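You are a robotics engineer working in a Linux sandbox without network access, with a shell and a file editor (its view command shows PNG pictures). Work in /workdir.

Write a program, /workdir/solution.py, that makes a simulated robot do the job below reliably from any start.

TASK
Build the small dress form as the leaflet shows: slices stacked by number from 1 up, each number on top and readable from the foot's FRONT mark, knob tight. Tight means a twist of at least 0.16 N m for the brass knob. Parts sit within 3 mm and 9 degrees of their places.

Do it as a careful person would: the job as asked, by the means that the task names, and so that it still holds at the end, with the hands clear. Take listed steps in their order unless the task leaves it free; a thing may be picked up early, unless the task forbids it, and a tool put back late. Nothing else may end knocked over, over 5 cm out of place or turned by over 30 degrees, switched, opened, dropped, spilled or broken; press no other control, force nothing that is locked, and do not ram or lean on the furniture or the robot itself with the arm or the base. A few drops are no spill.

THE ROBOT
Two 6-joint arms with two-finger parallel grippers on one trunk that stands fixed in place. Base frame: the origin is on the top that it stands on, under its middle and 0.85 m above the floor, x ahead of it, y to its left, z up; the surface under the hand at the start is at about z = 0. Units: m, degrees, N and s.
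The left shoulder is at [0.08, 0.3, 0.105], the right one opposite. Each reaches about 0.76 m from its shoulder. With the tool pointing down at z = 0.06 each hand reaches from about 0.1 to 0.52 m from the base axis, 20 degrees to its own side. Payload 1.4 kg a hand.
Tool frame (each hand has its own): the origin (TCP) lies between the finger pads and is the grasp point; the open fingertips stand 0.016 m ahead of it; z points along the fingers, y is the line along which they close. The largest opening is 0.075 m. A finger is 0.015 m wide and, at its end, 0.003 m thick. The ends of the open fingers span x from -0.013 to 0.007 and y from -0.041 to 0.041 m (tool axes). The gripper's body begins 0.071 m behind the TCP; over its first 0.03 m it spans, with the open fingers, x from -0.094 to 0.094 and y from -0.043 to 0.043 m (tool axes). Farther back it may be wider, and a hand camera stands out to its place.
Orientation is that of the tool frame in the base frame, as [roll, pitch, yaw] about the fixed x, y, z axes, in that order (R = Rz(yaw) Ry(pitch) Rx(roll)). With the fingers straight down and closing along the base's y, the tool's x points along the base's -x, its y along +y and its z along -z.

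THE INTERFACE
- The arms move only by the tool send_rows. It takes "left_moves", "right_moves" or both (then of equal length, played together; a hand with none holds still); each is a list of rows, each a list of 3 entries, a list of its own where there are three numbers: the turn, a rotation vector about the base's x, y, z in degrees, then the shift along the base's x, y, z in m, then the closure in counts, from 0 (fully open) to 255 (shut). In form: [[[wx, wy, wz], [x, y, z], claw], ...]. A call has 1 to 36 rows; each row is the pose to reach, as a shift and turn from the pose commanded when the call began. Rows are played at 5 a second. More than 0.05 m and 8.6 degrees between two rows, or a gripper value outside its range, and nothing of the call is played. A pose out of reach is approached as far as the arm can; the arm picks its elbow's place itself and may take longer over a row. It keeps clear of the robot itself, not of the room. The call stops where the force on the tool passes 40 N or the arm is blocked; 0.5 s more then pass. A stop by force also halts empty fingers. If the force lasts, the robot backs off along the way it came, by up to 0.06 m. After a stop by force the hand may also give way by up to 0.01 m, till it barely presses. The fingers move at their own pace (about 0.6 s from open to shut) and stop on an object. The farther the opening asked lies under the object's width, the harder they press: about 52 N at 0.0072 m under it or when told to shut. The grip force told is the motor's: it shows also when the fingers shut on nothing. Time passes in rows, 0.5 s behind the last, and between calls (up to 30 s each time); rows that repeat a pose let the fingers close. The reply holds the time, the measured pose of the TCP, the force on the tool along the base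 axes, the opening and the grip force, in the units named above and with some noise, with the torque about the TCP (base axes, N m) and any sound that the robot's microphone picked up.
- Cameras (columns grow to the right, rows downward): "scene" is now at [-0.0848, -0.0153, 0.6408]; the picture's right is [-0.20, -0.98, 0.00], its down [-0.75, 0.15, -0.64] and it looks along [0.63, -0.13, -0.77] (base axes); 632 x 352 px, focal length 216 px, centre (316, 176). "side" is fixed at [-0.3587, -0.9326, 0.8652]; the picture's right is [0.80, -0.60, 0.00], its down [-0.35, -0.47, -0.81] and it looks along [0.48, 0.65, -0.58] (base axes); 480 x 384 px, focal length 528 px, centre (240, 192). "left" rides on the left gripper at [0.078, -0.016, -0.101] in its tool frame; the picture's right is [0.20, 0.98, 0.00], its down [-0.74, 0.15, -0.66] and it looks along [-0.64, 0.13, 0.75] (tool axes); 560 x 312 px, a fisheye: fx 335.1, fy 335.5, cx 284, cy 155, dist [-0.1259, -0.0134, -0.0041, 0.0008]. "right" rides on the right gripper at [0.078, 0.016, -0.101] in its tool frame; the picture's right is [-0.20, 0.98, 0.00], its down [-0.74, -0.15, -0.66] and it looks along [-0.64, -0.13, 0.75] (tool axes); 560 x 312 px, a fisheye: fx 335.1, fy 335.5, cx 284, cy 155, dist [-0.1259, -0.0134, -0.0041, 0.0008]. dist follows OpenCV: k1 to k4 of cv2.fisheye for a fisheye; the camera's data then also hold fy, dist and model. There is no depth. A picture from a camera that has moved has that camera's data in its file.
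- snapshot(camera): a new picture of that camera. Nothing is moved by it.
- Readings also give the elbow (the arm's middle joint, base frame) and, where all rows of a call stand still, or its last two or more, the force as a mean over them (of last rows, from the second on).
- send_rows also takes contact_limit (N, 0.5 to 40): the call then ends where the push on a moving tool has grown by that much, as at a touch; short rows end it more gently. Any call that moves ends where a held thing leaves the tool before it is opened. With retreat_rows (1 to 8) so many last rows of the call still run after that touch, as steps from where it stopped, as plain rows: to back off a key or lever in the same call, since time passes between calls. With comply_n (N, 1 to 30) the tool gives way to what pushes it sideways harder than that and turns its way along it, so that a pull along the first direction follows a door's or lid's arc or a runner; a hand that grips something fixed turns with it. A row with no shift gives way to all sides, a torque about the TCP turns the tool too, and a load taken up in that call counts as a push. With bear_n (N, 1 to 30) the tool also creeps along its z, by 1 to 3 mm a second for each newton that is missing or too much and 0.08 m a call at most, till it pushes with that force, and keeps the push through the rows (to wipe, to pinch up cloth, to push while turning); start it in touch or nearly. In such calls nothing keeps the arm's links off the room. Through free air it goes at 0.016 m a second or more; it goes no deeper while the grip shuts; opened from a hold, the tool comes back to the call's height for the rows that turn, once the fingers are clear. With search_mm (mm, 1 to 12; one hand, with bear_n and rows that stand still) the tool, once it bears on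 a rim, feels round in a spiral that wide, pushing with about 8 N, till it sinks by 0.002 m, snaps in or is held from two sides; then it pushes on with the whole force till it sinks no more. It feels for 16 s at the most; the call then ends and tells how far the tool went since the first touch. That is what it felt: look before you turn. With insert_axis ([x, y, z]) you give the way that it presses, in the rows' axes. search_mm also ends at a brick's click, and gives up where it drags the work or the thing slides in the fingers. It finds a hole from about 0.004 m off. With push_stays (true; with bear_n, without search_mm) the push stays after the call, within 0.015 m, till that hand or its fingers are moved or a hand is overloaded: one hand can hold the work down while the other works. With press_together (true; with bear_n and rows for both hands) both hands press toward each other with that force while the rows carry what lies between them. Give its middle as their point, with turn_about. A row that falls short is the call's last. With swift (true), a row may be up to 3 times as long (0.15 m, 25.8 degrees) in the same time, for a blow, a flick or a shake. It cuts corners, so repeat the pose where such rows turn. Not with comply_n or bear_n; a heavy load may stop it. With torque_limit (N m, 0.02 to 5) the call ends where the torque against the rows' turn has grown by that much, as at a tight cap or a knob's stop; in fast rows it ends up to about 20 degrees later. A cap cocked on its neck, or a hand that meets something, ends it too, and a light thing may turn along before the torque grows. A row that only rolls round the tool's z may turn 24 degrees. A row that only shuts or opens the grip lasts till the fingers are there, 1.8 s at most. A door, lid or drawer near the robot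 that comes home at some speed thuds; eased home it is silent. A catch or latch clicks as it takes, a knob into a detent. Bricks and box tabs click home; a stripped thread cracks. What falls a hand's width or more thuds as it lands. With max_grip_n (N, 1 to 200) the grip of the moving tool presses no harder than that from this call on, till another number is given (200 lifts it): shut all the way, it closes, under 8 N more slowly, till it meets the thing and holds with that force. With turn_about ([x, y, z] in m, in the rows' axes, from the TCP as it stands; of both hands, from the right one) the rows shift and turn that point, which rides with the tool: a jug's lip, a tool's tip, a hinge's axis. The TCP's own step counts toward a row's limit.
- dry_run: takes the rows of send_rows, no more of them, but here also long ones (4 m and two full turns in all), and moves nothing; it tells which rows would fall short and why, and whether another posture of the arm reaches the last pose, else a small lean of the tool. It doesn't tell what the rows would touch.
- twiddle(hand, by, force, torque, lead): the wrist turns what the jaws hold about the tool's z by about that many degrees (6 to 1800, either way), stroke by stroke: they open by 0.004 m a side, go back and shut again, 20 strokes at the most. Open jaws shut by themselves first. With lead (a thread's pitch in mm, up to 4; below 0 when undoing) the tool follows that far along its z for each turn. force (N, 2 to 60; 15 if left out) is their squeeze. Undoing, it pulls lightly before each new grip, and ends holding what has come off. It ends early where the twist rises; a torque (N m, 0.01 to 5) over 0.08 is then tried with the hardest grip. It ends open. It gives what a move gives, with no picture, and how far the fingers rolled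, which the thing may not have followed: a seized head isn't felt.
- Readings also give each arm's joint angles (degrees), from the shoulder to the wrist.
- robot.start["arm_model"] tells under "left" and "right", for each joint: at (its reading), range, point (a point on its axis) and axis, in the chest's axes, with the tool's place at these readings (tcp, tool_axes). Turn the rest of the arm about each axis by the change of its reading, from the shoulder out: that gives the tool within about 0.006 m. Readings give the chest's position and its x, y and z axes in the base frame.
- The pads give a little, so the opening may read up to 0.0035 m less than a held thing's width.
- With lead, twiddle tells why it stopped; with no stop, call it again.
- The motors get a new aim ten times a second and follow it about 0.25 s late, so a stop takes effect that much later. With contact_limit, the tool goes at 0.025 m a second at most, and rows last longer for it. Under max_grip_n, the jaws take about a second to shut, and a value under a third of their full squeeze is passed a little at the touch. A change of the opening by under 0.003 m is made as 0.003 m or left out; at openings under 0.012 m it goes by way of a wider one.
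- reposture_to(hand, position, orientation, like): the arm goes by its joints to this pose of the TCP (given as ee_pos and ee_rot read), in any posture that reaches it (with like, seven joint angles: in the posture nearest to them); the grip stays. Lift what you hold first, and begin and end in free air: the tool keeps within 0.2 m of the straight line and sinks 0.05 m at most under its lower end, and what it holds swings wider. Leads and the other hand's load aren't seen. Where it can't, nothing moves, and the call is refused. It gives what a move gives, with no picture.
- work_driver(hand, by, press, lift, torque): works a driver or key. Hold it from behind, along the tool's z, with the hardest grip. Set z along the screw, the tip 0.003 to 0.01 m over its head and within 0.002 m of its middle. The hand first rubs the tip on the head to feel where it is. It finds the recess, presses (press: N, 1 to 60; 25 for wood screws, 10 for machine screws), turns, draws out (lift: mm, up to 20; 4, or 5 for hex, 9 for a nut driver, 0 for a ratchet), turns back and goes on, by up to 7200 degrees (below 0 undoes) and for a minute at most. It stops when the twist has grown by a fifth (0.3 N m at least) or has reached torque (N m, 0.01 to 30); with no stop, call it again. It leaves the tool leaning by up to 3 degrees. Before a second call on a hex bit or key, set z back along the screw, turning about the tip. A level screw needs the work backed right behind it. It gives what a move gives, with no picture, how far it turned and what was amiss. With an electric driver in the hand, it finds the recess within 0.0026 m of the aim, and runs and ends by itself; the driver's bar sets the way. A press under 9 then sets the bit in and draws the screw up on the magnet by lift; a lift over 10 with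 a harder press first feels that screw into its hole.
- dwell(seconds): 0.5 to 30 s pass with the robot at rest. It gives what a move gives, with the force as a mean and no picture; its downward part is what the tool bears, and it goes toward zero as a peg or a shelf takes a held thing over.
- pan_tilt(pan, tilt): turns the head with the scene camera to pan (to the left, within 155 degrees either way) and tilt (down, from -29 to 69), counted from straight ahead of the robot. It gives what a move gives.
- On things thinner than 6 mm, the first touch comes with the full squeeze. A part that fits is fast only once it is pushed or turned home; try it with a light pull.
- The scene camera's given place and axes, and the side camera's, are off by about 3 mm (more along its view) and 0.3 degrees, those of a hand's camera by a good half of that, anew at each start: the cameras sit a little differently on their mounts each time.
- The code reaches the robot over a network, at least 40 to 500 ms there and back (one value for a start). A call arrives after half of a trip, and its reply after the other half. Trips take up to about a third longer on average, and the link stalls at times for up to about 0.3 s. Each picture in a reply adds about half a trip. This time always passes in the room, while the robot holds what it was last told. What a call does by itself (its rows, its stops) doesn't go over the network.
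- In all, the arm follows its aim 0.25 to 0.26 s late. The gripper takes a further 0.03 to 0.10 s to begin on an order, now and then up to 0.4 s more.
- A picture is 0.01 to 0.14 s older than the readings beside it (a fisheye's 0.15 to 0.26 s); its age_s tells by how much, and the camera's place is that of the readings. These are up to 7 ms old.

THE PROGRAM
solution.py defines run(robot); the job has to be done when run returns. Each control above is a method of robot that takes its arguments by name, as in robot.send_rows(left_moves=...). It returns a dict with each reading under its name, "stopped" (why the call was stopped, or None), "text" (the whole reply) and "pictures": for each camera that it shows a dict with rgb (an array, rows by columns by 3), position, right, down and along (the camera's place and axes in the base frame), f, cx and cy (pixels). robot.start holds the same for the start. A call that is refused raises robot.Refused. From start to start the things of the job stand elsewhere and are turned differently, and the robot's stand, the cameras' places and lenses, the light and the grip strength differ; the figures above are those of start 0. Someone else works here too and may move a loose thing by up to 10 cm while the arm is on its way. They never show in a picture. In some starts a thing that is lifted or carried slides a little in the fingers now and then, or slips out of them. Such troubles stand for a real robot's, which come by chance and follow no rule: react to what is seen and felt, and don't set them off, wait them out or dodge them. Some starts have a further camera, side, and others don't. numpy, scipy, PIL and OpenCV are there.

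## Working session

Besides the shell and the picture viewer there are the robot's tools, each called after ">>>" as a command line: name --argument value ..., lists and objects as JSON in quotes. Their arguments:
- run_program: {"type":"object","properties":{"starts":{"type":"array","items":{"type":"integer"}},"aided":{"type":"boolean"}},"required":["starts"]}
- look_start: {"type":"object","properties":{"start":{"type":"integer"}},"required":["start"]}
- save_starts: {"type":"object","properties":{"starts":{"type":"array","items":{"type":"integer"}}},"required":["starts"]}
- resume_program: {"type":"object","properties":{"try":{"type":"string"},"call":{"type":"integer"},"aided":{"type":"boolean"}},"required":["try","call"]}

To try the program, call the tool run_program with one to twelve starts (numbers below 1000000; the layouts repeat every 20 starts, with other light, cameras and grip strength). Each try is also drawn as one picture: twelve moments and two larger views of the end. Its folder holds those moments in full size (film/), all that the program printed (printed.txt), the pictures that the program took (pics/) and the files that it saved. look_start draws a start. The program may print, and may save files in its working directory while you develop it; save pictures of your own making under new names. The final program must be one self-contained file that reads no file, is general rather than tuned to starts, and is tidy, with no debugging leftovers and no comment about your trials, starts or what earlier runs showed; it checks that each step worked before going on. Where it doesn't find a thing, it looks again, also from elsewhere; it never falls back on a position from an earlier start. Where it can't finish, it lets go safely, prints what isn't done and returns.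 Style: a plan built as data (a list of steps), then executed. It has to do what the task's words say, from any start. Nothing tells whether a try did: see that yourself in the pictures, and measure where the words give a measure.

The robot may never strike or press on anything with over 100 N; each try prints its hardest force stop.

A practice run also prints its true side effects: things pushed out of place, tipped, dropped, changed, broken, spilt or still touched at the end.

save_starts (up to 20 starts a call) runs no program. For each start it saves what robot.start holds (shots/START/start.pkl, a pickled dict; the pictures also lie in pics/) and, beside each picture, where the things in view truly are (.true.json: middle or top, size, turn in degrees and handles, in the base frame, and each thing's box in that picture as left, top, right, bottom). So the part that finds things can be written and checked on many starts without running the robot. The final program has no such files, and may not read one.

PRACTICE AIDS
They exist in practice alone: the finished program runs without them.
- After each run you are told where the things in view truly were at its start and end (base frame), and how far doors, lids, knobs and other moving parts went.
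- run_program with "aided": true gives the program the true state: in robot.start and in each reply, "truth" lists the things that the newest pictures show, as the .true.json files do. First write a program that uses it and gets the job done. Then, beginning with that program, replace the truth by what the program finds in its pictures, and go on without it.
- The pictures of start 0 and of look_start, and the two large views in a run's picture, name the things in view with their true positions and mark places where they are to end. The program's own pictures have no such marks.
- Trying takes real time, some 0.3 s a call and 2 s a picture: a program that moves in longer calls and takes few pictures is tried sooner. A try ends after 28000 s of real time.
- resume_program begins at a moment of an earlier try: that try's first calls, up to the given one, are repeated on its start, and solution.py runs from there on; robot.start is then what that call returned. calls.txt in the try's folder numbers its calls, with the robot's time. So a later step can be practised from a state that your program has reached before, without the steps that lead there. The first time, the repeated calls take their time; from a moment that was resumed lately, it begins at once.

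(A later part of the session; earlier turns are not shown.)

>>> run_program --starts '[401,402,405,406,408,409,410,412,414,415,417,419]' --aided true

```text
start 401: the program ran to its end; ended at 2694 s after 877 calls; force stops 0; side effects: none; picture: runs/031_start401/film.png
truly, at the start (base frame, m): dress form foot middle [0.27, -0.027, 0.018], turned -83.0 degrees; square spine middle [0.39, -0.427, 0.142], turned -90.0 degrees; thick column middle [0.39, -0.222, 0.023], turned -90.0 degrees; oval hem plate middle [0.305, -0.347, 0.013], turned -90.0 degrees; plywood slice middle [0.305, 0.289, 0.014], turned -90.0 degrees; plywood slice middle [0.222, -0.414, 0.014], turned -90.0 degrees; plywood slice middle [0.388, 0.38, 0.014], turned -90.0 degrees; plywood slice middle [0.222, 0.187, 0.014], turned -90.0 degrees; plywood slice middle [0.222, -0.317, 0.014], turned -90.0 degrees; plywood slice middle [0.205, 0.268, 0.014], turned -13.0 degrees; plywood slice middle [0.305, 0.389, 0.014], turned -90.0 degrees; plywood slice middle [0.305, 0.185, 0.014], turned -90.0 degrees; plywood slice middle [0.222, -0.225, 0.014], turned -90.0 degrees; plywood slice middle [0.388, 0.189, 0.014], turned -90.0 degrees; plywood slice middle [0.305, -0.234, 0.014], turned -90.0 degrees; plywood slice middle [0.222, 0.374, 0.014], turned -90.0 degrees
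truly, at the end (base frame, m): dress form foot middle [0.27, -0.027, 0.018], turned -83.0 degrees; square spine middle [0.269, -0.024, 0.142], turned 7.0 degrees; thick column middle [0.27, -0.026, 0.051], turned 97.0 degrees; oval hem plate middle [0.27, -0.026, 0.07], turned 97.0 degrees; plywood slice middle [0.305, 0.289, 0.014], turned -90.0 degrees; plywood slice middle [0.222, -0.415, 0.014], turned -90.0 degrees; plywood slice middle [0.388, 0.38, 0.014], turned -90.0 degrees; plywood slice middle [0.271, -0.025, 0.093], turned -83.0 degrees; plywood slice middle [0.222, -0.318, 0.014], turned -90.0 degrees; plywood slice middle [0.205, 0.268, 0.014], turned -13.0 degrees; plywood slice middle [0.305, 0.388, 0.014], turned -90.0 degrees; plywood slice middle [0.305, 0.185, 0.014], turned -90.0 degrees; plywood slice middle [0.222, -0.225, 0.014], turned -90.0 degrees; plywood slice middle [0.268, -0.026, 0.081], turned -83.0 degrees; plywood slice middle [0.305, -0.234, 0.014], turned -90.0 degrees; plywood slice middle [0.222, 0.374, 0.014], turned -90.0 degrees

start 402: the program ran to its end; ended at 1936 s after 674 calls; force stops 0; side effects: none; picture: runs/031_start402/film.png
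truly, at the start (base frame, m): dress form foot middle [0.285, -0.02, 0.018], turned -90.0 degrees; square spine middle [0.39, -0.427, 0.142], turned -90.0 degrees; thick column middle [0.403, -0.197, 0.023], turned 99.0 degrees; oval hem plate middle [0.305, -0.347, 0.013], turned -90.0 degrees; plywood slice middle [0.305, 0.289, 0.014], turned -90.0 degrees; plywood slice middle [0.222, -0.414, 0.014], turned -90.0 degrees; plywood slice middle [0.406, 0.382, 0.014], turned 73.0 degrees; plywood slice middle [0.222, 0.187, 0.014], turned -90.0 degrees; plywood slice middle [0.222, -0.317, 0.014], turned -90.0 degrees; plywood slice middle [0.222, 0.276, 0.014], turned -90.0 degrees; plywood slice middle [0.305, 0.389, 0.014], turned -90.0 degrees; plywood slice middle [0.305, 0.185, 0.014], turned -90.0 degrees; plywood slice middle [0.222, -0.225, 0.014], turned -90.0 degrees; plywood slice middle [0.388, 0.189, 0.014], turned -90.0 degrees; plywood slice middle [0.305, -0.234, 0.014], turned -90.0 degrees; plywood slice middle [0.222, 0.374, 0.014], turned -90.0 degrees
truly, at the end (base frame, m): dress form foot middle [0.285, -0.02, 0.018], turned -90.0 degrees; square spine middle [0.285, -0.018, 0.142], turned 0.0 degrees; thick column middle [0.285, -0.019, 0.051], turned 0.0 degrees; oval hem plate middle [0.305, -0.347, 0.013], turned -90.0 degrees; plywood slice middle [0.305, 0.288, 0.014], turned -90.0 degrees; plywood slice middle [0.222, -0.415, 0.014], turned -90.0 degrees; plywood slice middle [0.406, 0.382, 0.014], turned 73.0 degrees; plywood slice middle [0.286, -0.019, 0.084], turned -90.0 degrees; plywood slice middle [0.222, -0.318, 0.014], turned -90.0 degrees; plywood slice middle [0.285, -0.019, 0.072], turned -90.0 degrees; plywood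 slice middle [0.305, 0.388, 0.014], turned -90.0 degrees; plywood slice middle [0.305, 0.185, 0.014], turned -90.0 degrees; plywood slice middle [0.222, -0.225, 0.014], turned -90.0 degrees; plywood slice middle [0.388, 0.189, 0.014], turned -90.0 degrees; plywood slice middle [0.305, -0.234, 0.014], turned -90.0 degrees; plywood slice middle [0.222, 0.374, 0.014], turned -90.0 degrees

start 405: the program ran to its end; ended at 2123 s after 771 calls; force stops 0; side effects: none; picture: runs/031_start405/film.png
truly, at the start (base frame, m): dress form foot middle [0.274, -0.038, 0.018], turned -91.0 degrees; square spine middle [0.39, -0.427, 0.142], turned -90.0 degrees; thick column middle [0.398, -0.198, 0.023], turned -10.0 degrees; oval hem plate middle [0.305, -0.347, 0.013], turned -90.0 degrees; plywood slice middle [0.305, 0.289, 0.014], turned -90.0 degrees; plywood slice middle [0.222, -0.414, 0.014], turned -90.0 degrees; plywood slice middle [0.388, 0.38, 0.014], turned -90.0 degrees; plywood slice middle [0.222, 0.187, 0.014], turned -90.0 degrees; plywood slice middle [0.222, -0.317, 0.014], turned -90.0 degrees; plywood slice middle [0.222, 0.276, 0.014], turned -90.0 degrees; plywood slice middle [0.305, 0.389, 0.014], turned -90.0 degrees; plywood slice middle [0.305, 0.185, 0.014], turned -90.0 degrees; plywood slice middle [0.222, -0.225, 0.014], turned -90.0 degrees; plywood slice middle [0.388, 0.189, 0.014], turned -90.0 degrees; plywood slice middle [0.305, -0.234, 0.014], turned -90.0 degrees; plywood slice middle [0.222, 0.374, 0.014], turned -90.0 degrees
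truly, at the end (base frame, m): dress form foot middle [0.274, -0.038, 0.018], turned -91.0 degrees; square spine middle [0.275, -0.036, 0.142], turned -1.0 degrees; thick column middle [0.275, -0.038, 0.051], turned -1.0 degrees; oval hem plate middle [0.305, -0.347, 0.013], turned -90.0 degrees; plywood slice middle [0.305, 0.289, 0.014], turned -90.0 degrees; plywood slice middle [0.222, -0.415, 0.014], turned -90.0 degrees; plywood slice middle [0.388, 0.38, 0.014], turned -90.0 degrees; plywood slice middle [0.276, -0.037, 0.084], turned -92.0 degrees; plywood slice middle [0.222, -0.318, 0.014], turned -90.0 degrees; plywood slice middle [0.222, 0.276, 0.014], turned -90.0 degrees; plywood slice middle [0.305, 0.389, 0.014], turned -90.0 degrees; plywood slice middle [0.305, 0.186, 0.014], turned -90.0 degrees; plywood slice middle [0.222, -0.225, 0.014], turned -90.0 degrees; plywood slice middle [0.388, 0.189, 0.014], turned -90.0 degrees; plywood slice middle [0.305, -0.234, 0.014], turned -90.0 degrees; plywood slice middle [0.222, 0.374, 0.014], turned -90.0 degrees

start 406: the program ran to its end; ended at 1950 s after 690 calls; force stops 0; side effects: none; picture: runs/031_start406/film.png
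truly, at the start (base frame, m): dress form foot middle [0.272, -0.023, 0.018], turned -91.0 degrees; square spine middle [0.39, -0.427, 0.142], turned -90.0 degrees; thick column middle [0.367, -0.229, 0.023], turned 131.0 degrees; oval hem plate middle [0.305, -0.347, 0.013], turned -90.0 degrees; plywood slice middle [0.305, 0.289, 0.014], turned -90.0 degrees; plywood slice middle [0.222, -0.414, 0.014], turned -90.0 degrees; plywood slice middle [0.4, 0.392, 0.014], turned -33.0 degrees; plywood slice middle [0.222, 0.187, 0.014], turned -90.0 degrees; plywood slice middle [0.222, -0.317, 0.014], turned -90.0 degrees; plywood slice middle [0.222, 0.276, 0.014], turned -90.0 degrees; plywood slice middle [0.305, 0.389, 0.014], turned -90.0 degrees; plywood slice middle [0.305, 0.185, 0.014], turned -90.0 degrees; plywood slice middle [0.222, -0.225, 0.014], turned -90.0 degrees; plywood slice middle [0.401, 0.171, 0.014], turned -31.0 degrees; plywood slice middle [0.305, -0.234, 0.014], turned -90.0 degrees; plywood slice middle [0.222, 0.374, 0.014], turned -90.0 degrees
truly, at the end (base frame, m): dress form foot middle [0.272, -0.023, 0.018], turned -91.0 degrees; square spine middle [0.273, -0.021, 0.142], turned 0.0 degrees; thick column middle [0.273, -0.023, 0.051], turned 90.0 degrees; oval hem plate middle [0.305, -0.347, 0.013], turned -90.0 degrees; plywood slice middle [0.305, 0.289, 0.014], turned -90.0 degrees; plywood slice middle [0.275, -0.022, 0.072], turned -90.0 degrees; plywood slice middle [0.4, 0.392, 0.014], turned -33.0 degrees; plywood slice middle [0.222, 0.187, 0.014], turned -90.0 degrees; plywood slice middle [0.222, -0.318, 0.014], turned -90.0 degrees; plywood slice middle [0.222, 0.276, 0.014], turned -90.0 degrees; plywood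 slice middle [0.272, -0.022, 0.084], turned -90.0 degrees; plywood slice middle [0.305, 0.185, 0.014], turned -90.0 degrees; plywood slice middle [0.222, -0.225, 0.014], turned -90.0 degrees; plywood slice middle [0.401, 0.171, 0.014], turned -31.0 degrees; plywood slice middle [0.305, -0.234, 0.014], turned -90.0 degrees; plywood slice middle [0.222, 0.374, 0.014], turned -90.0 degrees

start 408: the program ran to its end; ended at 2053 s after 675 calls; force stops 0; side effects: none; picture: runs/031_start408/film.png
truly, at the start (base frame, m): dress form foot middle [0.272, -0.021, 0.018], turned -89.0 degrees; square spine middle [0.39, -0.427, 0.142], turned -90.0 degrees; thick column middle [0.376, -0.198, 0.023], turned -49.0 degrees; oval hem plate middle [0.305, -0.347, 0.013], turned -90.0 degrees; plywood slice middle [0.305, 0.289, 0.014], turned -90.0 degrees; plywood slice middle [0.222, -0.414, 0.014], turned -90.0 degrees; plywood slice middle [0.388, 0.38, 0.014], turned -90.0 degrees; plywood slice middle [0.222, 0.187, 0.014], turned -90.0 degrees; plywood slice middle [0.222, -0.317, 0.014], turned -90.0 degrees; plywood slice middle [0.222, 0.276, 0.014], turned -90.0 degrees; plywood slice middle [0.305, 0.389, 0.014], turned -90.0 degrees; plywood slice middle [0.305, 0.185, 0.014], turned -90.0 degrees; plywood slice middle [0.222, -0.225, 0.014], turned -90.0 degrees; plywood slice middle [0.388, 0.189, 0.014], turned -90.0 degrees; plywood slice middle [0.305, -0.234, 0.014], turned -90.0 degrees; plywood slice middle [0.222, 0.374, 0.014], turned -90.0 degrees
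truly, at the end (base frame, m): dress form foot middle [0.272, -0.021, 0.018], turned -89.0 degrees; square spine middle [0.272, -0.019, 0.142], turned 1.0 degrees; thick column middle [0.272, -0.021, 0.051], turned -89.0 degrees; oval hem plate middle [0.305, -0.347, 0.013], turned -90.0 degrees; plywood slice middle [0.273, -0.02, 0.072], turned -89.0 degrees; plywood slice middle [0.222, -0.415, 0.014], turned -90.0 degrees; plywood slice middle [0.388, 0.38, 0.014], turned -90.0 degrees; plywood slice middle [0.222, 0.188, 0.014], turned -90.0 degrees; plywood slice middle [0.222, -0.318, 0.014], turned -90.0 degrees; plywood slice middle [0.222, 0.275, 0.014], turned -90.0 degrees; plywood slice middle [0.271, -0.02, 0.084], turned -89.0 degrees; plywood slice middle [0.305, 0.185, 0.014], turned -90.0 degrees; plywood slice middle [0.222, -0.225, 0.014], turned -90.0 degrees; plywood slice middle [0.388, 0.189, 0.014], turned -90.0 degrees; plywood slice middle [0.305, -0.234, 0.014], turned -90.0 degrees; plywood slice middle [0.222, 0.374, 0.014], turned -90.0 degrees

start 409: the program ran to its end; ended at 1852 s after 635 calls; force stops 0; side effects: none; picture: runs/031_start409/film.png
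truly, at the start (base frame, m): dress form foot middle [0.285, -0.02, 0.018], turned -90.0 degrees; square spine middle [0.399, -0.42, 0.142], turned -88.0 degrees; thick column middle [0.372, -0.204, 0.023], turned 45.0 degrees; oval hem plate middle [0.311, -0.343, 0.013], turned -88.0 degrees; plywood slice middle [0.305, 0.289, 0.014], turned -90.0 degrees; plywood slice middle [0.231, -0.413, 0.014], turned -88.0 degrees; plywood slice middle [0.388, 0.38, 0.014], turned -90.0 degrees; plywood slice middle [0.222, 0.187, 0.014], turned -90.0 degrees; plywood slice middle [0.228, -0.316, 0.014], turned -88.0 degrees; plywood slice middle [0.222, 0.276, 0.014], turned -90.0 degrees; plywood slice middle [0.305, 0.389, 0.014], turned -90.0 degrees; plywood slice middle [0.305, 0.185, 0.014], turned -90.0 degrees; plywood slice middle [0.225, -0.224, 0.014], turned -88.0 degrees; plywood slice middle [0.388, 0.189, 0.014], turned -90.0 degrees; plywood slice middle [0.308, -0.23, 0.014], turned -88.0 degrees; plywood slice middle [0.222, 0.374, 0.014], turned -90.0 degrees
truly, at the end (base frame, m): dress form foot middle [0.285, -0.02, 0.018], turned -90.0 degrees; square spine middle [0.285, -0.02, 0.142], turned 0.0 degrees; thick column middle [0.286, -0.02, 0.051], turned 0.0 degrees; oval hem plate middle [0.311, -0.343, 0.013], turned -88.0 degrees; plywood slice middle [0.305, 0.289, 0.014], turned -90.0 degrees; plywood slice middle [0.231, -0.413, 0.014], turned -88.0 degrees; plywood slice middle [0.388, 0.38, 0.014], turned -90.0 degrees; plywood slice middle [0.222, 0.187, 0.014], turned -90.0 degrees; plywood slice middle [0.228, -0.316, 0.014], turned -88.0 degrees; plywood slice middle [0.222, 0.276, 0.014], turned -90.0 degrees; plywood slice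 middle [0.305, 0.389, 0.014], turned -90.0 degrees; plywood slice middle [0.305, 0.185, 0.014], turned -90.0 degrees; plywood slice middle [0.225, -0.224, 0.014], turned -88.0 degrees; plywood slice middle [0.388, 0.189, 0.014], turned -90.0 degrees; plywood slice middle [0.308, -0.23, 0.014], turned -88.0 degrees; plywood slice middle [0.222, 0.374, 0.014], turned -90.0 degrees

start 410: the program ran to its end; ended at 1957 s after 634 calls; force stops 0; side effects: none; picture: runs/031_start410/film.png
truly, at the start (base frame, m): dress form foot middle [0.285, -0.02, 0.018], turned -90.0 degrees; square spine middle [0.39, -0.427, 0.142], turned -90.0 degrees; thick column middle [0.39, -0.222, 0.023], turned -90.0 degrees; oval hem plate middle [0.305, -0.347, 0.013], turned -90.0 degrees; plywood slice middle [0.305, 0.289, 0.014], turned -90.0 degrees; plywood slice middle [0.222, -0.414, 0.014], turned -90.0 degrees; plywood slice middle [0.388, 0.38, 0.014], turned -90.0 degrees; plywood slice middle [0.222, 0.187, 0.014], turned -90.0 degrees; plywood slice middle [0.222, -0.317, 0.014], turned -90.0 degrees; plywood slice middle [0.222, 0.276, 0.014], turned -90.0 degrees; plywood slice middle [0.305, 0.389, 0.014], turned -90.0 degrees; plywood slice middle [0.305, 0.185, 0.014], turned -90.0 degrees; plywood slice middle [0.222, -0.225, 0.014], turned -90.0 degrees; plywood slice middle [0.388, 0.189, 0.014], turned -90.0 degrees; plywood slice middle [0.305, -0.234, 0.014], turned -90.0 degrees; plywood slice middle [0.222, 0.374, 0.014], turned -90.0 degrees
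truly, at the end (base frame, m): dress form foot middle [0.285, -0.02, 0.018], turned -90.0 degrees; square spine middle [0.284, -0.017, 0.142], turned 0.0 degrees; thick column middle [0.285, -0.019, 0.051], turned 90.0 degrees; oval hem plate middle [0.305, -0.347, 0.013], turned -90.0 degrees; plywood slice middle [0.305, 0.288, 0.014], turned -90.0 degrees; plywood slice middle [0.286, -0.019, 0.072], turned -90.0 degrees; plywood slice middle [0.388, 0.38, 0.014], turned -90.0 degrees; plywood slice middle [0.285, -0.019, 0.084], turned -90.0 degrees; plywood slice middle [0.222, -0.318, 0.014], turned -90.0 degrees; plywood slice middle [0.222, 0.275, 0.014], turned -90.0 degrees; plywood slice middle [0.305, 0.388, 0.014], turned -90.0 degrees; plywood slice middle [0.305, 0.185, 0.014], turned -90.0 degrees; plywood slice middle [0.222, -0.225, 0.014], turned -90.0 degrees; plywood slice middle [0.388, 0.189, 0.014], turned -90.0 degrees; plywood slice middle [0.305, -0.234, 0.014], turned -90.0 degrees; plywood slice middle [0.222, 0.374, 0.014], turned -90.0 degrees

start 412: the program ran to its end; ended at 2456 s after 951 calls; force stops 0; side effects: none; picture: runs/031_start412/film.png
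truly, at the start (base frame, m): dress form foot middle [0.276, -0.039, 0.018], turned -91.0 degrees; square spine middle [0.39, -0.427, 0.142], turned -90.0 degrees; thick column middle [0.374, -0.193, 0.023], turned -46.0 degrees; oval hem plate middle [0.305, -0.347, 0.013], turned -90.0 degrees; plywood slice middle [0.305, 0.289, 0.014], turned -90.0 degrees; plywood slice middle [0.222, -0.414, 0.014], turned -90.0 degrees; plywood slice middle [0.388, 0.38, 0.014], turned -90.0 degrees; plywood slice middle [0.222, 0.187, 0.014], turned -90.0 degrees; plywood slice middle [0.222, -0.317, 0.014], turned -90.0 degrees; plywood slice middle [0.222, 0.276, 0.014], turned -90.0 degrees; plywood slice middle [0.304, 0.403, 0.014], turned -97.0 degrees; plywood slice middle [0.305, 0.185, 0.014], turned -90.0 degrees; plywood slice middle [0.209, -0.22, 0.014], turned 10.0 degrees; plywood slice middle [0.388, 0.189, 0.014], turned -90.0 degrees; plywood slice middle [0.305, -0.234, 0.014], turned -90.0 degrees; plywood slice middle [0.222, 0.374, 0.014], turned -90.0 degrees
truly, at the end (base frame, m): dress form foot middle [0.276, -0.039, 0.018], turned -91.0 degrees; square spine middle [0.276, -0.039, 0.142], turned -1.0 degrees; thick column middle [0.241, -0.073, 0.034], turned 129.0 degrees; oval hem plate middle [0.305, -0.347, 0.013], turned -90.0 degrees; plywood slice middle [0.305, 0.289, 0.014], turned -90.0 degrees; plywood slice middle [0.222, -0.415, 0.014], turned -90.0 degrees; plywood slice middle [0.388, 0.38, 0.014], turned -90.0 degrees; plywood slice middle [0.222, 0.187, 0.014], turned -90.0 degrees; plywood slice middle [0.222, -0.318, 0.014], turned -90.0 degrees; plywood slice middle [0.222, 0.276, 0.014], turned -90.0 degrees; plywood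 slice middle [0.304, 0.403, 0.014], turned -97.0 degrees; plywood slice middle [0.305, 0.185, 0.014], turned -90.0 degrees; plywood slice middle [0.209, -0.22, 0.014], turned 10.0 degrees; plywood slice middle [0.388, 0.189, 0.014], turned -90.0 degrees; plywood slice middle [0.305, -0.234, 0.014], turned -90.0 degrees; plywood slice middle [0.222, 0.374, 0.014], turned -90.0 degrees

start 414: the program ran to its end; ended at 2429 s after 822 calls; force stops 0; side effects: none; picture: runs/031_start414/film.png
truly, at the start (base frame, m): dress form foot middle [0.285, -0.02, 0.018], turned -90.0 degrees; square spine middle [0.39, -0.427, 0.142], turned -90.0 degrees; thick column middle [0.412, -0.19, 0.023], turned -18.0 degrees; oval hem plate middle [0.305, -0.347, 0.013], turned -90.0 degrees; plywood slice middle [0.305, 0.289, 0.014], turned -90.0 degrees; plywood slice middle [0.222, -0.414, 0.014], turned -90.0 degrees; plywood slice middle [0.395, 0.388, 0.014], turned -162.0 degrees; plywood slice middle [0.222, 0.187, 0.014], turned -90.0 degrees; plywood slice middle [0.222, -0.317, 0.014], turned -90.0 degrees; plywood slice middle [0.222, 0.276, 0.014], turned -90.0 degrees; plywood slice middle [0.305, 0.389, 0.014], turned -90.0 degrees; plywood slice middle [0.305, 0.185, 0.014], turned -90.0 degrees; plywood slice middle [0.222, -0.225, 0.014], turned -90.0 degrees; plywood slice middle [0.388, 0.189, 0.014], turned -90.0 degrees; plywood slice middle [0.305, -0.234, 0.014], turned -90.0 degrees; plywood slice middle [0.213, 0.381, 0.014], turned -138.0 degrees
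truly, at the end (base frame, m): dress form foot middle [0.285, -0.02, 0.018], turned -90.0 degrees; square spine middle [0.286, -0.018, 0.142], turned 0.0 degrees; thick column middle [0.285, -0.019, 0.051], turned -90.0 degrees; oval hem plate middle [0.305, -0.347, 0.013], turned -90.0 degrees; plywood slice middle [0.305, 0.289, 0.014], turned -90.0 degrees; plywood slice middle [0.222, -0.415, 0.014], turned -90.0 degrees; plywood slice middle [0.395, 0.388, 0.014], turned -162.0 degrees; plywood slice middle [0.222, 0.187, 0.014], turned -90.0 degrees; plywood slice middle [0.286, -0.019, 0.084], turned -90.0 degrees; plywood slice middle [0.222, 0.276, 0.014], turned -90.0 degrees; plywood slice middle [0.305, 0.389, 0.014], turned -90.0 degrees; plywood slice middle [0.305, 0.185, 0.014], turned -90.0 degrees; plywood slice middle [0.222, -0.225, 0.014], turned -90.0 degrees; plywood slice middle [0.388, 0.189, 0.014], turned -90.0 degrees; plywood slice middle [0.305, -0.234, 0.014], turned -90.0 degrees; plywood slice middle [0.213, 0.381, 0.014], turned -138.0 degrees

start 415: the program ran to its end; ended at 1944 s after 726 calls; force stops 0; side effects: none; picture: runs/031_start415/film.png
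truly, at the start (base frame, m): dress form foot middle [0.271, -0.03, 0.018], turned -84.0 degrees; square spine middle [0.39, -0.427, 0.142], turned -90.0 degrees; thick column middle [0.404, -0.211, 0.023], turned -123.0 degrees; oval hem plate middle [0.305, -0.347, 0.013], turned -90.0 degrees; plywood slice middle [0.305, 0.289, 0.014], turned -90.0 degrees; plywood slice middle [0.222, -0.414, 0.014], turned -90.0 degrees; plywood slice middle [0.388, 0.38, 0.014], turned -90.0 degrees; plywood slice middle [0.222, 0.187, 0.014], turned -90.0 degrees; plywood slice middle [0.222, -0.317, 0.014], turned -90.0 degrees; plywood slice middle [0.222, 0.276, 0.014], turned -90.0 degrees; plywood slice middle [0.305, 0.389, 0.014], turned -90.0 degrees; plywood slice middle [0.305, 0.185, 0.014], turned -90.0 degrees; plywood slice middle [0.222, -0.225, 0.014], turned -90.0 degrees; plywood slice middle [0.388, 0.189, 0.014], turned -90.0 degrees; plywood slice middle [0.305, -0.234, 0.014], turned -90.0 degrees; plywood slice middle [0.222, 0.374, 0.014], turned -90.0 degrees
truly, at the end (base frame, m): dress form foot middle [0.271, -0.03, 0.018], turned -84.0 degrees; square spine middle [0.27, -0.028, 0.142], turned 6.0 degrees; thick column middle [0.271, -0.029, 0.051], turned 6.0 degrees; oval hem plate middle [0.27, -0.029, 0.071], turned 96.0 degrees; plywood slice middle [0.305, 0.289, 0.014], turned -90.0 degrees; plywood slice middle [0.222, -0.414, 0.014], turned -90.0 degrees; plywood slice middle [0.388, 0.38, 0.014], turned -90.0 degrees; plywood slice middle [0.222, 0.187, 0.014], turned -90.0 degrees; plywood slice middle [0.222, -0.317, 0.014], turned -90.0 degrees; plywood slice middle [0.222, 0.276, 0.014], turned -90.0 degrees; plywood slice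 middle [0.305, 0.388, 0.014], turned -90.0 degrees; plywood slice middle [0.305, 0.185, 0.014], turned -90.0 degrees; plywood slice middle [0.223, -0.225, 0.014], turned -90.0 degrees; plywood slice middle [0.388, 0.189, 0.014], turned -90.0 degrees; plywood slice middle [0.306, -0.234, 0.014], turned -90.0 degrees; plywood slice middle [0.271, -0.029, 0.081], turned -85.0 degrees

start 417: the program ran to its end; ended at 2622 s after 951 calls; force stops 0; side effects: none; picture: runs/031_start417/film.png
truly, at the start (base frame, m): dress form foot middle [0.279, -0.033, 0.018], turned -86.0 degrees; square spine middle [0.39, -0.427, 0.142], turned -90.0 degrees; thick column middle [0.415, -0.195, 0.023], turned -151.0 degrees; oval hem plate middle [0.305, -0.347, 0.013], turned -90.0 degrees; plywood slice middle [0.305, 0.289, 0.014], turned -90.0 degrees; plywood slice middle [0.222, -0.414, 0.014], turned -90.0 degrees; plywood slice middle [0.388, 0.38, 0.014], turned -90.0 degrees; plywood slice middle [0.222, 0.187, 0.014], turned -90.0 degrees; plywood slice middle [0.222, -0.317, 0.014], turned -90.0 degrees; plywood slice middle [0.222, 0.276, 0.014], turned -90.0 degrees; plywood slice middle [0.305, 0.389, 0.014], turned -90.0 degrees; plywood slice middle [0.305, 0.185, 0.014], turned -90.0 degrees; plywood slice middle [0.222, -0.225, 0.014], turned -90.0 degrees; plywood slice middle [0.388, 0.189, 0.014], turned -90.0 degrees; plywood slice middle [0.305, -0.234, 0.014], turned -90.0 degrees; plywood slice middle [0.222, 0.374, 0.014], turned -90.0 degrees
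truly, at the end (base frame, m): dress form foot middle [0.279, -0.033, 0.018], turned -86.0 degrees; square spine middle [0.281, -0.03, 0.142], turned 5.0 degrees; thick column middle [0.28, -0.032, 0.051], turned 95.0 degrees; oval hem plate middle [0.305, -0.347, 0.013], turned -90.0 degrees; plywood slice middle [0.305, 0.289, 0.014], turned -90.0 degrees; plywood slice middle [0.212, 0.038, 0.016], turned -85.0 degrees; plywood slice middle [0.388, 0.38, 0.014], turned -90.0 degrees; plywood slice middle [0.222, 0.187, 0.014], turned -90.0 degrees; plywood slice middle [0.222, -0.318, 0.014], turned -90.0 degrees; plywood slice middle [0.222, 0.276, 0.014], turned -90.0 degrees; plywood slice middle [0.305, 0.389, 0.014], turned -90.0 degrees; plywood slice middle [0.305, 0.195, 0.014], turned -89.0 degrees; plywood slice middle [0.222, -0.225, 0.014], turned -90.0 degrees; plywood slice middle [0.388, 0.189, 0.014], turned -90.0 degrees; plywood slice middle [0.28, -0.032, 0.072], turned -84.0 degrees; plywood slice middle [0.222, 0.374, 0.014], turned -90.0 degrees

start 419: the program ran to its end; ended at 2220 s after 765 calls; force stops 0; side effects: none; picture: runs/031_start419/film.png
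truly, at the start (base frame, m): dress form foot middle [0.276, -0.03, 0.018], turned -92.0 degrees; square spine middle [0.39, -0.427, 0.142], turned -90.0 degrees; thick column middle [0.378, -0.197, 0.023], turned 76.0 degrees; oval hem plate middle [0.305, -0.347, 0.013], turned -90.0 degrees; plywood slice middle [0.305, 0.289, 0.014], turned -90.0 degrees; plywood slice middle [0.222, -0.414, 0.014], turned -90.0 degrees; plywood slice middle [0.404, 0.388, 0.014], turned 135.0 degrees; plywood slice middle [0.222, 0.187, 0.014], turned -90.0 degrees; plywood slice middle [0.222, -0.317, 0.014], turned -90.0 degrees; plywood slice middle [0.222, 0.276, 0.014], turned -90.0 degrees; plywood slice middle [0.305, 0.389, 0.014], turned -90.0 degrees; plywood slice middle [0.305, 0.185, 0.014], turned -90.0 degrees; plywood slice middle [0.222, -0.225, 0.014], turned -90.0 degrees; plywood slice middle [0.388, 0.189, 0.014], turned -90.0 degrees; plywood slice middle [0.305, -0.234, 0.014], turned -90.0 degrees; plywood slice middle [0.222, 0.374, 0.014], turned -90.0 degrees
truly, at the end (base frame, m): dress form foot middle [0.276, -0.03, 0.018], turned -92.0 degrees; square spine middle [0.277, -0.028, 0.142], turned -2.0 degrees; thick column middle [0.277, -0.029, 0.051], turned 88.0 degrees; oval hem plate middle [0.305, -0.347, 0.013], turned -90.0 degrees; plywood slice middle [0.305, 0.289, 0.014], turned -90.0 degrees; plywood slice middle [0.222, -0.415, 0.014], turned -90.0 degrees; plywood slice middle [0.404, 0.388, 0.014], turned 135.0 degrees; plywood slice middle [0.222, 0.187, 0.014], turned -90.0 degrees; plywood slice middle [0.222, -0.318, 0.014], turned -90.0 degrees; plywood slice middle [0.222, 0.275, 0.014], turned -90.0 degrees; plywood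 slice middle [0.305, 0.388, 0.014], turned -90.0 degrees; plywood slice middle [0.305, 0.185, 0.014], turned -90.0 degrees; plywood slice middle [0.222, -0.225, 0.014], turned -90.0 degrees; plywood slice middle [0.389, 0.189, 0.014], turned -91.0 degrees; plywood slice middle [0.305, -0.234, 0.014], turned -90.0 degrees; plywood slice middle [0.278, -0.029, 0.072], turned -92.0 degrees
```

```bash
cd /workdir; for s in 401 402 405 406 408 409 410 412 414 415 417 419; do echo "=== $s drops $(grep -c ^DROP runs/031_start$s/out.txt) real $(grep -c 'left the tool' runs/031_start$s/out.txt) : $(tail -2 runs/031_start$s/out.txt | tr '\n' ' ' | cut -c1-80)"; grep "^DROP\|inspect\|nudge\|pull out\|stand up\|shed\|^stack\|^recover\|^plant" runs/031_start$s/out.txt | grep -v "arm was stopped" | sed 's/ tilt /@/g; s/  */ /g' | cut -c1-125 | head -22; done
```

```text
=== 401 drops 6 real 0 : == checkpoint 877 DONE 4 2694.2 
DROP #219 column move 1 row 3 [151.15 24.79 102.59] lean 57
DROP #315 hem move 1 row 3 [148.43 23.89 87.93] lean 57
stack hem: no free path for the left arm
DROP #397 slice 10 move 1 row 3 [384.84 189.01 71.52] lean 0
DROP #448 slice 10 move 2 row 2 [172.74 64.87 163.43] lean 57
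#471 pull out slice 10 plain -25.6 [-7.6, -1.5, 7.1, -15.7] -56.49791406371145
#506 inspect slice 10 [408.88 1.73 6.09] ['0.30@89', '0.31@91', '0.36@87', '0.33@89']
DROP #604 slice 4 move 1 row 3 [147.69 22.14 87.68] lean 57
#627 pull out slice 4 plain -8.4 [-15.7, -2.7, -34.6, -24.2] 24.857916938063028
#661 inspect slice 4 [314.13 88.65 5.25] ['0.34@91', '0.39@88', '0.38@91', '0.31@88', '0.95@0']
DROP #692 slice 4 move 2 row 5 [174.18 38.49 220.33] lean 57
#720 inspect slice 4 [145.73 58.71 19.94] ['0.33@90', '0.38@96', '0.35@91', '0.34@90', '0.93@34']
#721 pull out slice 4 plain -14.3 [-46.2, -1000.1, -19.4, -1000.1] 22.844376685098126
stack slice 4: the fingers did not get around the slice 4
#734 pull out slice 4 plain -31.5 [-46.6, -1000.1, -18.7, -1000.1] 21.797593411590867
stack slice 4: the fingers did not get around the slice 4
#745 pull out slice 4 plain -47.3 [-44.3, -1000.1, -16.3, -1000.1] 21.09702972400524
stack slice 4: the fingers did not get around the slice 4
#757 nudge slice 4 left 140.0 210.0 42.0 gap 3.0 room 23.8 along 0.32
#791 pull out slice 4 plain -7.3 [-41.2, 2.7, -49.5, 8.0] -93.53136936778719
#825 inspect slice 4 [309.85 89.59 7.63] ['0.39@93', '0.27@87', '0.37@88', '0.36@87', '0.97@0']
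=== 402 drops 4 real 0 : == checkpoint 674 DONE 3 1935.6 
DROP #242 knob move 1 row 3 [ 410.41 -357.74 80.38] lean 0
#267 inspect knob [ 412.03 -358.08 21.23] ['0.59@94', '0.56@79', '0.46@89', '0.53@90', '0.81@0']
DROP #369 slice 6 move 2 row 2 [174.4 46.87 149.24] lean 57
#395 pull out slice 6 plain -7.5 [-11.0, -23.3, -15.5, -9.9] -7.979174195387941
DROP #456 slice 4 move 1 row 3 [222.5 186. 76.32] lean 0
#484 inspect slice 4 [224.01 183.51 15.85] ['0.29@91', '0.22@87', '0.35@99', '0.22@91', '0.98@0']
DROP #516 slice 4 move 2 row 5 [182.36 33.83 184.64] lean 57
#544 inspect slice 4 [196.98 43.66 23.85] ['0.45@96', '0.87@90', '0.70@93', '0.87@90']
#545 stand up slice 4 merit -1002.0 lean 140 [197.55 43.71 25.18] [0.99 0.14 0. ]
#546 nudge slice 4 left 40.0 330.0 25.0 gap 3.2 room 8.4 along 0.85
#570 inspect slice 4 [222.15 51.8 15.35] ['0.24@87', '0.36@94', '0.35@94', '0.23@88', '0.86@19']
#601 shed [390. 50. 69.59] heading -75 lean -63 0.01732888695171194 0.00627585962382567
=== 405 drops 5 real 0 : == checkpoint 771 DONE 3 2123.0 
DROP #165 knob move 1 row 3 [ 390.41 -358.41 74.86] lean -0
#189 inspect knob [ 394.34 -358.55 16.98] ['0.56@178', '0.56@82', '0.51@93', '0.56@179', '0.84@0']
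DROP #220 column move 2 row 5 [391.66 -78.43 193.6 ] lean -0
DROP #324 slice 13 move 1 row 3 [153.59 25.02 89.84] lean 57
#353 inspect slice 13 [210.93 35.11 9.18] ['0.34@95', '0.21@90', '0.19@90', '0.24@90']
#373 inspect slice 13 [210.78 34.01 7.1 ] ['0.22@88', '0.32@92', '0.31@89', '0.23@87', '0.88@0']
#377 pull out slice 13 plain -8.1 [-3.3, 8.0, 8.0, -2.1] -102.22809381451259
#431 shed [330. 75. 69.59] heading 165 lean -63 0.01828743066786478 0.007129636884616264
#460 inspect slice 13 [302.27 87.45 8.52] ['0.30@92', '0.39@86', '0.42@91', '0.30@87', '0.97@0']
DROP #527 slice 4 move 1 row 3 [222.43 184.14 77.94] lean 0
#554 inspect slice 4 [226.6 183.29 16.87] ['0.30@90', '0.23@88', '0.37@98', '0.27@89', '0.99@0']
DROP #584 slice 4 move 2 row 9 [248.7 20.17 312.16] lean 57
#611 inspect slice 4 [299.44 131.61 22.03] ['0.26@93', '0.27@87', '0.27@90', '0.37@92', '0.93@29']
#615 pull out slice 4 plain -13.6 [6.8, 7.9, 6.8, 7.9] -103.12495777969713
#650 inspect slice 4 [308.38 89.27 7.93] ['0.20@92', '0.28@92', '0.23@90', '0.18@89', '0.95@0']
#699 shed [330. 75. 69.59] heading 165 lean -63 0.017432251357419534 0.007129636884616264
=== 406 drops 5 real 0 : == checkpoint 690 DONE 3 1949.8 
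DROP #163 knob move 1 row 3 [ 399.35 -373.5 80.23] lean -0
#187 inspect knob [ 402.21 -372.38 21.05] ['0.55@90', '0.47@88', '0.57@76', '0.52@94', '0.83@0']
DROP #235 column move 2 row 8 [212.46 24.59 260.02] lean 57
#262 inspect column [244.85 116.53 15.77] ['0.40@87', '0.40@93', '0.38@81', '0.36@88', '0.90@0']
DROP #365 slice 2 move 2 row 6 [193.51 59.37 222.06] lean 57
#392 inspect slice 2 [187.66 67.69 6.31] ['0.29@89', '0.33@91', '0.38@90', '0.31@89', '0.92@0']
DROP #420 slice 2 move 2 row 4 [183.23 59.83 198.98] lean 57
#447 inspect slice 2 [157.71 70.88 18.61] ['0.30@87', '0.32@86', '0.28@93', '0.30@92', '0.98@25']
#448 pull out slice 2 plain -11.7 [-22.4, -25.6, -6.7, -19.8] -15.356394289422724
#482 inspect slice 2 [410.58 81.04 6.94] ['0.37@88', '0.32@91', '0.33@92', '0.31@87', '0.95@0']
DROP #568 slice 7 move 2 row 7 [186.89 48.56 266.08] lean 57
#597 inspect slice 7 [181.83 53.5 7.01] ['0.30@85', '0.43@96', '0.34@87', '0.35@94', '0.92@0']
#601 pull out slice 7 plain -6.0 [8.0, -17.3, -4.1, -29.5] -81.57792638233809
#637 inspect slice 7 [407.21 78.38 7.89] ['0.30@85', '0.42@91', '0.36@91', '0.31@92', '0.95@0']
=== 408 drops 4 real 0 : == checkpoint 675 DONE 3 2053.2 
DROP #260 slice 1 move 2 row 6 [206.49 75.48 251.07] lean 57
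DROP #312 slice 1 move 2 row 8 [205.44 68.29 289.41] lean 57
#340 inspect slice 1 [191.21 75.2 6.93] ['0.18@89', '0.24@90', '0.22@89', '0.24@91', '0.96@0']
DROP #426 slice 7 move 1 row 3 [151.6 23.91 91.34] lean 57
#475 shed [390. 25. 69.59] heading -75 lean -63 0.016138719335481402 0.0016067175041524634
#503 inspect slice 7 [402.61 -2.08 8.64] ['0.26@91', '0.28@91', '0.31@92', '0.25@89', '0.94@0']
DROP #534 slice 7 move 2 row 8 [194.69 -13.85 297.77] lean 57
stack slice 7: the fingers did not get around the slice 7
#575 pull out slice 7 plain -14.5 [0.8, 7.9, -4.0, 5.9] -65.87090531927703
=== 409 drops 1 real 0 : == checkpoint 635 DONE 1 1851.7 
DROP #175 knob move 1 row 3 [ 383.44 -337.72 77.99] lean 0
#199 inspect knob [ 409.19 -338.23 15.83] ['0.45@85', '0.87@87', '0.61@78', '0.38@86']
#199 stand up knob merit -1.5 lean 110 [ 408.86 -335.01 21. ] [0.98 0.19 0.06]
#209 shed [180. 75. 34.55] heading -30 lean 20 0.0361686547740365 0.045774602597270495
#254 inspect knob [181.64 74.79 12.99] ['0.54@94', '0.62@93', '0.85@86', '0.39@86']
#255 stand up knob merit -1.5 lean 110 [182.24 75.03 15.33] [ 0.86 -0.51 0.06]
#264 shed [180. 75. 35.8] heading 45 lean 20 0.03568616228829381 0.04260258720828203
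#294 inspect knob [180.99 76.79 15.1 ] ['0.55@83', '0.47@86', '0.40@91', '0.80@87']
#295 stand up knob merit 6.4 lean -48 [181.39 75.86 15.74] [0.74 0.67 0.05]
#304 shed [390. -75. 40.84] heading 75 lean -40 0.02430157610227192 0.012857811494971269
#333 inspect knob [395.21 -55.47 14.55] ['0.48@84', '0.54@94', '0.46@84', '0.56@87']
#433 inspect knob [265.2 509.09 17.49] ['0.55@91', '0.47@95', '0.52@89', '0.48@88']
#439 inspect knob [511.99 320.26 12.77] ['0.31@86', '0.37@91', '0.37@91', '0.33@95']
stack column: the knob was not found
#476 inspect knob [396.1 -53.77 8.91] ['0.47@179', '0.50@92', '0.42@82', '0.83@86']
#476 stand up knob merit -0.7 lean 90 [395.86 -54.98 15.06] [0.22 0.97 0.06]
#486 shed [ 390. -100. 36.27] heading 150 lean -0 0.03830034329617664 0.03836391708339732
#513 inspect knob [ 392.75 -100. 11.43] ['0.46@88', '0.37@86', '0.63@94', '0.73@82']
#532 inspect knob [ 394.02 -100.89 11.62] ['0.49@89', '0.49@83', '0.85@87', '0.41@84']
#532 stand up knob merit -1.5 lean 72 [ 392.22 -100.25 14.23] [-0.87 0.5 0.05]
#541 shed [ 390. -290. 38.1] heading -60 lean 50 0.031646743322115554 0.040759443275268634
#569 inspect knob [ 389.55 -290.13 18.48] ['0.48@89', '0.42@90', '0.50@82', '0.48@90', '0.80@0']
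=== 410 drops 4 real 0 : == checkpoint 634 DONE 4 1956.9 
DROP #185 column move 1 row 3 [ 391.6 -222.63 83.48] lean 0
#211 inspect column [ 394.52 -220.5 22.5 ] ['0.37@88', '0.30@91', '0.32@86', '0.25@89', '0.95@0']
DROP #308 slice 2 move 2 row 9 [220.17 53.83 293.72] lean 57
#336 inspect slice 2 [217.23 67.12 7.62] ['0.23@91', '0.28@93', '0.29@87', '0.26@90', '0.94@0']
DROP #412 slice 4 move 1 row 3 [151.99 25.2 89.47] lean 57
#439 inspect slice 4 [172.74 53.74 19.77] ['0.23@86', '0.45@87', '0.39@91', '0.32@96', '0.93@32']
#440 pull out slice 4 plain -13.2 [6.9, 1.3, 6.9, -0.1] -32.95273625637242
#476 inspect slice 4 [414.18 80.81 5.51] ['0.29@90', '0.35@89', '0.26@94', '0.33@91', '0.90@0']
DROP #560 neck move 1 row 3 [149.63 22.34 95.17] lean 57
=== 412 drops 2 real 0 : RuntimeError: call cap  
DROP #235 knob move 1 row 3 [ 390. -356.76 80. ] lean 0
#259 inspect knob [ 391.71 -356.68 20.23] ['0.54@94', '0.54@176', '0.56@80', '0.49@88', '0.83@0']
DROP #289 column move 2 row 5 [ 320.14 -103.84 327.5 ] lean 0
stack column: the column was not found
#484 inspect column [511.34 166.3 22.69] ['0.48@92', '0.33@95', '0.43@66', '0.48@89']
#544 inspect column [292.52 512.35 18.57] ['0.48@101', '0.62@86', '0.50@101', '0.50@88']
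stack column: the column was not found
#611 inspect column [154.51 4.95 14.59] ['0.19@93', '0.33@95', '0.15@90', '0.15@93']
#658 inspect column [ 469.53 -380.41 20.23] ['0.44@92', '0.46@86', '0.38@87', '0.38@92']
stack column: the right hand cannot reach
#710 inspect column [ 498.03 -259.32 43.09] ['0.42@84', '0.45@92', '0.36@91', '0.47@89']
#744 inspect column [489.29 11.44 40.07] ['0.26@87', '0.25@94', '0.30@89', '0.26@85']
stack column: the column was not found
stack column: the column was not found
=== 414 drops 3 real 0 : == checkpoint 822 DONE 3 2428.6 
#269 inspect slice 13 [151.37 32.72 29.74] ['0.42@99', '0.34@86', '0.29@93', '0.45@82', '0.94@0']
DROP #278 slice 13 move 1 row 3 [152.28 26.44 85.19] lean 57
#307 inspect slice 13 [213.27 45.88 5.45] ['0.28@94', '0.35@89', '0.31@91', '0.28@94', '0.88@0']
#334 shed [180. -75. 69.59] heading -75 lean -63 0.01647534807024844 0.00488263381424869
DROP #380 slice 13 move 2 row 6 [205.52 46.06 246.12] lean 57
#407 inspect slice 13 [176.49 67.49 6.36] ['0.34@86', '0.33@91', '0.34@89', '0.30@85', '0.92@0']
#452 inspect slice 13 [150.67 32. 28.77] ['0.31@91', '0.32@85', '0.39@86', '0.46@83', '0.95@0']
DROP #528 slice 5 move 2 row 6 [217.1 67.2 279.13] lean 57
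#557 inspect slice 5 [200.01 77.73 6.5 ] ['0.30@93', '0.30@96', '0.31@92', '0.16@91']
#624 inspect slice 5 [200.28 77.03 4.43] ['0.27@93', '0.25@93', '0.32@91', '0.25@88']
stack slice 5: the slice 5 was not found
=== 415 drops 4 real 0 : == checkpoint 726 DONE 3 1944.4 
DROP #180 knob move 1 row 3 [ 375.1 -343.76 79.24] lean -0
#204 inspect knob [ 377.96 -343.25 18.29] ['0.50@90', '0.55@81', '0.50@82', '0.58@80', '0.82@0']
DROP #250 column move 2 row 3 [186.23 25.84 216.53] lean 57
#278 inspect column [262.25 98.17 16.72] ['0.86@89', '0.85@87', '0.84@87', '0.85@87']
#279 stand up column merit 8.0 lean 140 [262.29 97.95 16.32] [ 0.9 -0.44 0.02]
#289 shed [390. -50. 39.08] heading 75 lean -40 0.023783092809231018 0.010695441596363084
stack hem: the fingers did not get around the hem
#389 pull out hem plain -7.0 [8.0, 0.8, 8.0, 6.1] -90.40240750811807
#408 pull out hem plain -7.0 [1.4, 1.4, 8.0, 8.0] -12.232816531114167
#442 inspect hem [ 310.14 -360.77 11.35] ['0.23@90', '0.24@91', '0.32@93', '0.24@89', '0.99@0']
DROP #472 hem move 1 row 3 [152.44 22.23 88.63] lean 57
#501 inspect hem [179.65 54.02 19.59] ['0.22@93', '0.30@91', '0.29@89', '0.21@88', '0.84@28']
#502 pull out hem plain -10.2 [7.1, 1.5, 7.1, 7.8] 10.754160993683428
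#538 inspect hem [411.85 79.44 4.9 ] ['0.25@91', '0.28@89', '0.28@91', '0.30@90', '0.97@0']
DROP #619 slice 12 move 1 row 3 [152.99 26.63 90.04] lean 57
#641 pull out slice 12 plain -7.4 [-11.2, 6.9, -25.4, -24.3] 15.218340452785924
=== 417 drops 3 real 0 : RuntimeError: call cap  
DROP #314 slice 11 move 2 row 4 [ 373.9 -169.51 199.51] lean -0
DROP #364 slice 11 move 2 row 2 [166.81 29.01 202.05] lean 57
#392 inspect slice 11 [190.07 43.96 24.06] ['0.95@90', '0.96@90', '0.43@88', '0.96@90']
#393 stand up slice 11 merit -1002.0 lean 140 [191.43 42.51 25.22] [ 0.9 0.44 -0. ]
#394 nudge slice 11 left 60.0 240.0 0.0 gap 4.2 room 29.1 along 0.83
#418 inspect slice 11 [216. 61.9 7.49] ['0.15@88', '0.18@90', '0.18@93', '0.14@92']
#459 shed [390. 75. 69.59] heading 165 lean -63 0.012913520807196143 -0.0019013024475488857
#486 inspect slice 11 [356.55 84.93 5.6 ] ['0.19@94', '0.15@89', '0.13@91', '0.18@88', '0.92@1']
DROP #583 slice 2 move 2 row 4 [160.21 14.97 195.08] lean 57
stack slice 2: the slice 2 was not found
#826 inspect slice 2 [ 224.49 -247.85 33.81] ['0.16@87', '0.19@91', '0.21@88', '0.18@92']
stack slice 2: the slice 2 was not found
#882 inspect slice 2 [215.25 38.44 17.12] ['0.16@91', '0.20@90', '0.31@93', '0.21@92']
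=== 419 drops 3 real 0 : == checkpoint 765 DONE 2 2220.0 
stack column: the fingers missed the knob
#191 inspect knob [ 368.45 -304.91 19.9 ] ['0.46@93', '0.54@169', '0.37@94', '0.45@81', '0.87@0']
DROP #220 column move 2 row 9 [261.85 70.73 276.76] lean 0
stack column: the column was not found
#406 inspect column [350. 215.16 23.57] ['0.45@90', '0.35@94', '0.37@91', '0.32@91', '0.98@0']
DROP #488 slice 12 move 1 row 3 [152.27 28.72 88.75] lean 57
#530 inspect slice 12 [181.66 48.13 23.81] ['0.37@87', '0.85@90', '0.45@92', '0.85@91']
#531 stand up slice 12 merit -1002.0 lean 140 [182.39 46.58 22.06] [ 0.98 0.18 -0.01]
#532 nudge slice 12 left 40.0 330.0 25.0 gap -1.8 room 17.1 along 0.87
#555 inspect slice 12 [203.25 51.45 6.23] ['0.31@88', '0.29@89', '0.28@95', '0.25@94', '0.83@0']
#582 shed [ 390. -100. 69.59] heading -90 lean -63 0.01628452815029301 0.00556554442227895
#609 inspect slice 12 [ 391.87 -133.18 4.69] ['0.30@93', '0.26@90', '0.36@97', '0.33@85', '0.82@0']
DROP #638 slice 12 move 1 row 3 [153.8 27.8 90.01] lean 57
#666 inspect slice 12 [192.3 56.31 6.1 ] ['0.30@85', '0.44@84', '0.36@89', '0.25@93', '0.80@0']
#695 shed [ 390. -100. 69.59] heading -90 lean -63 0.015879283860461477 0.00556554442227895
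```

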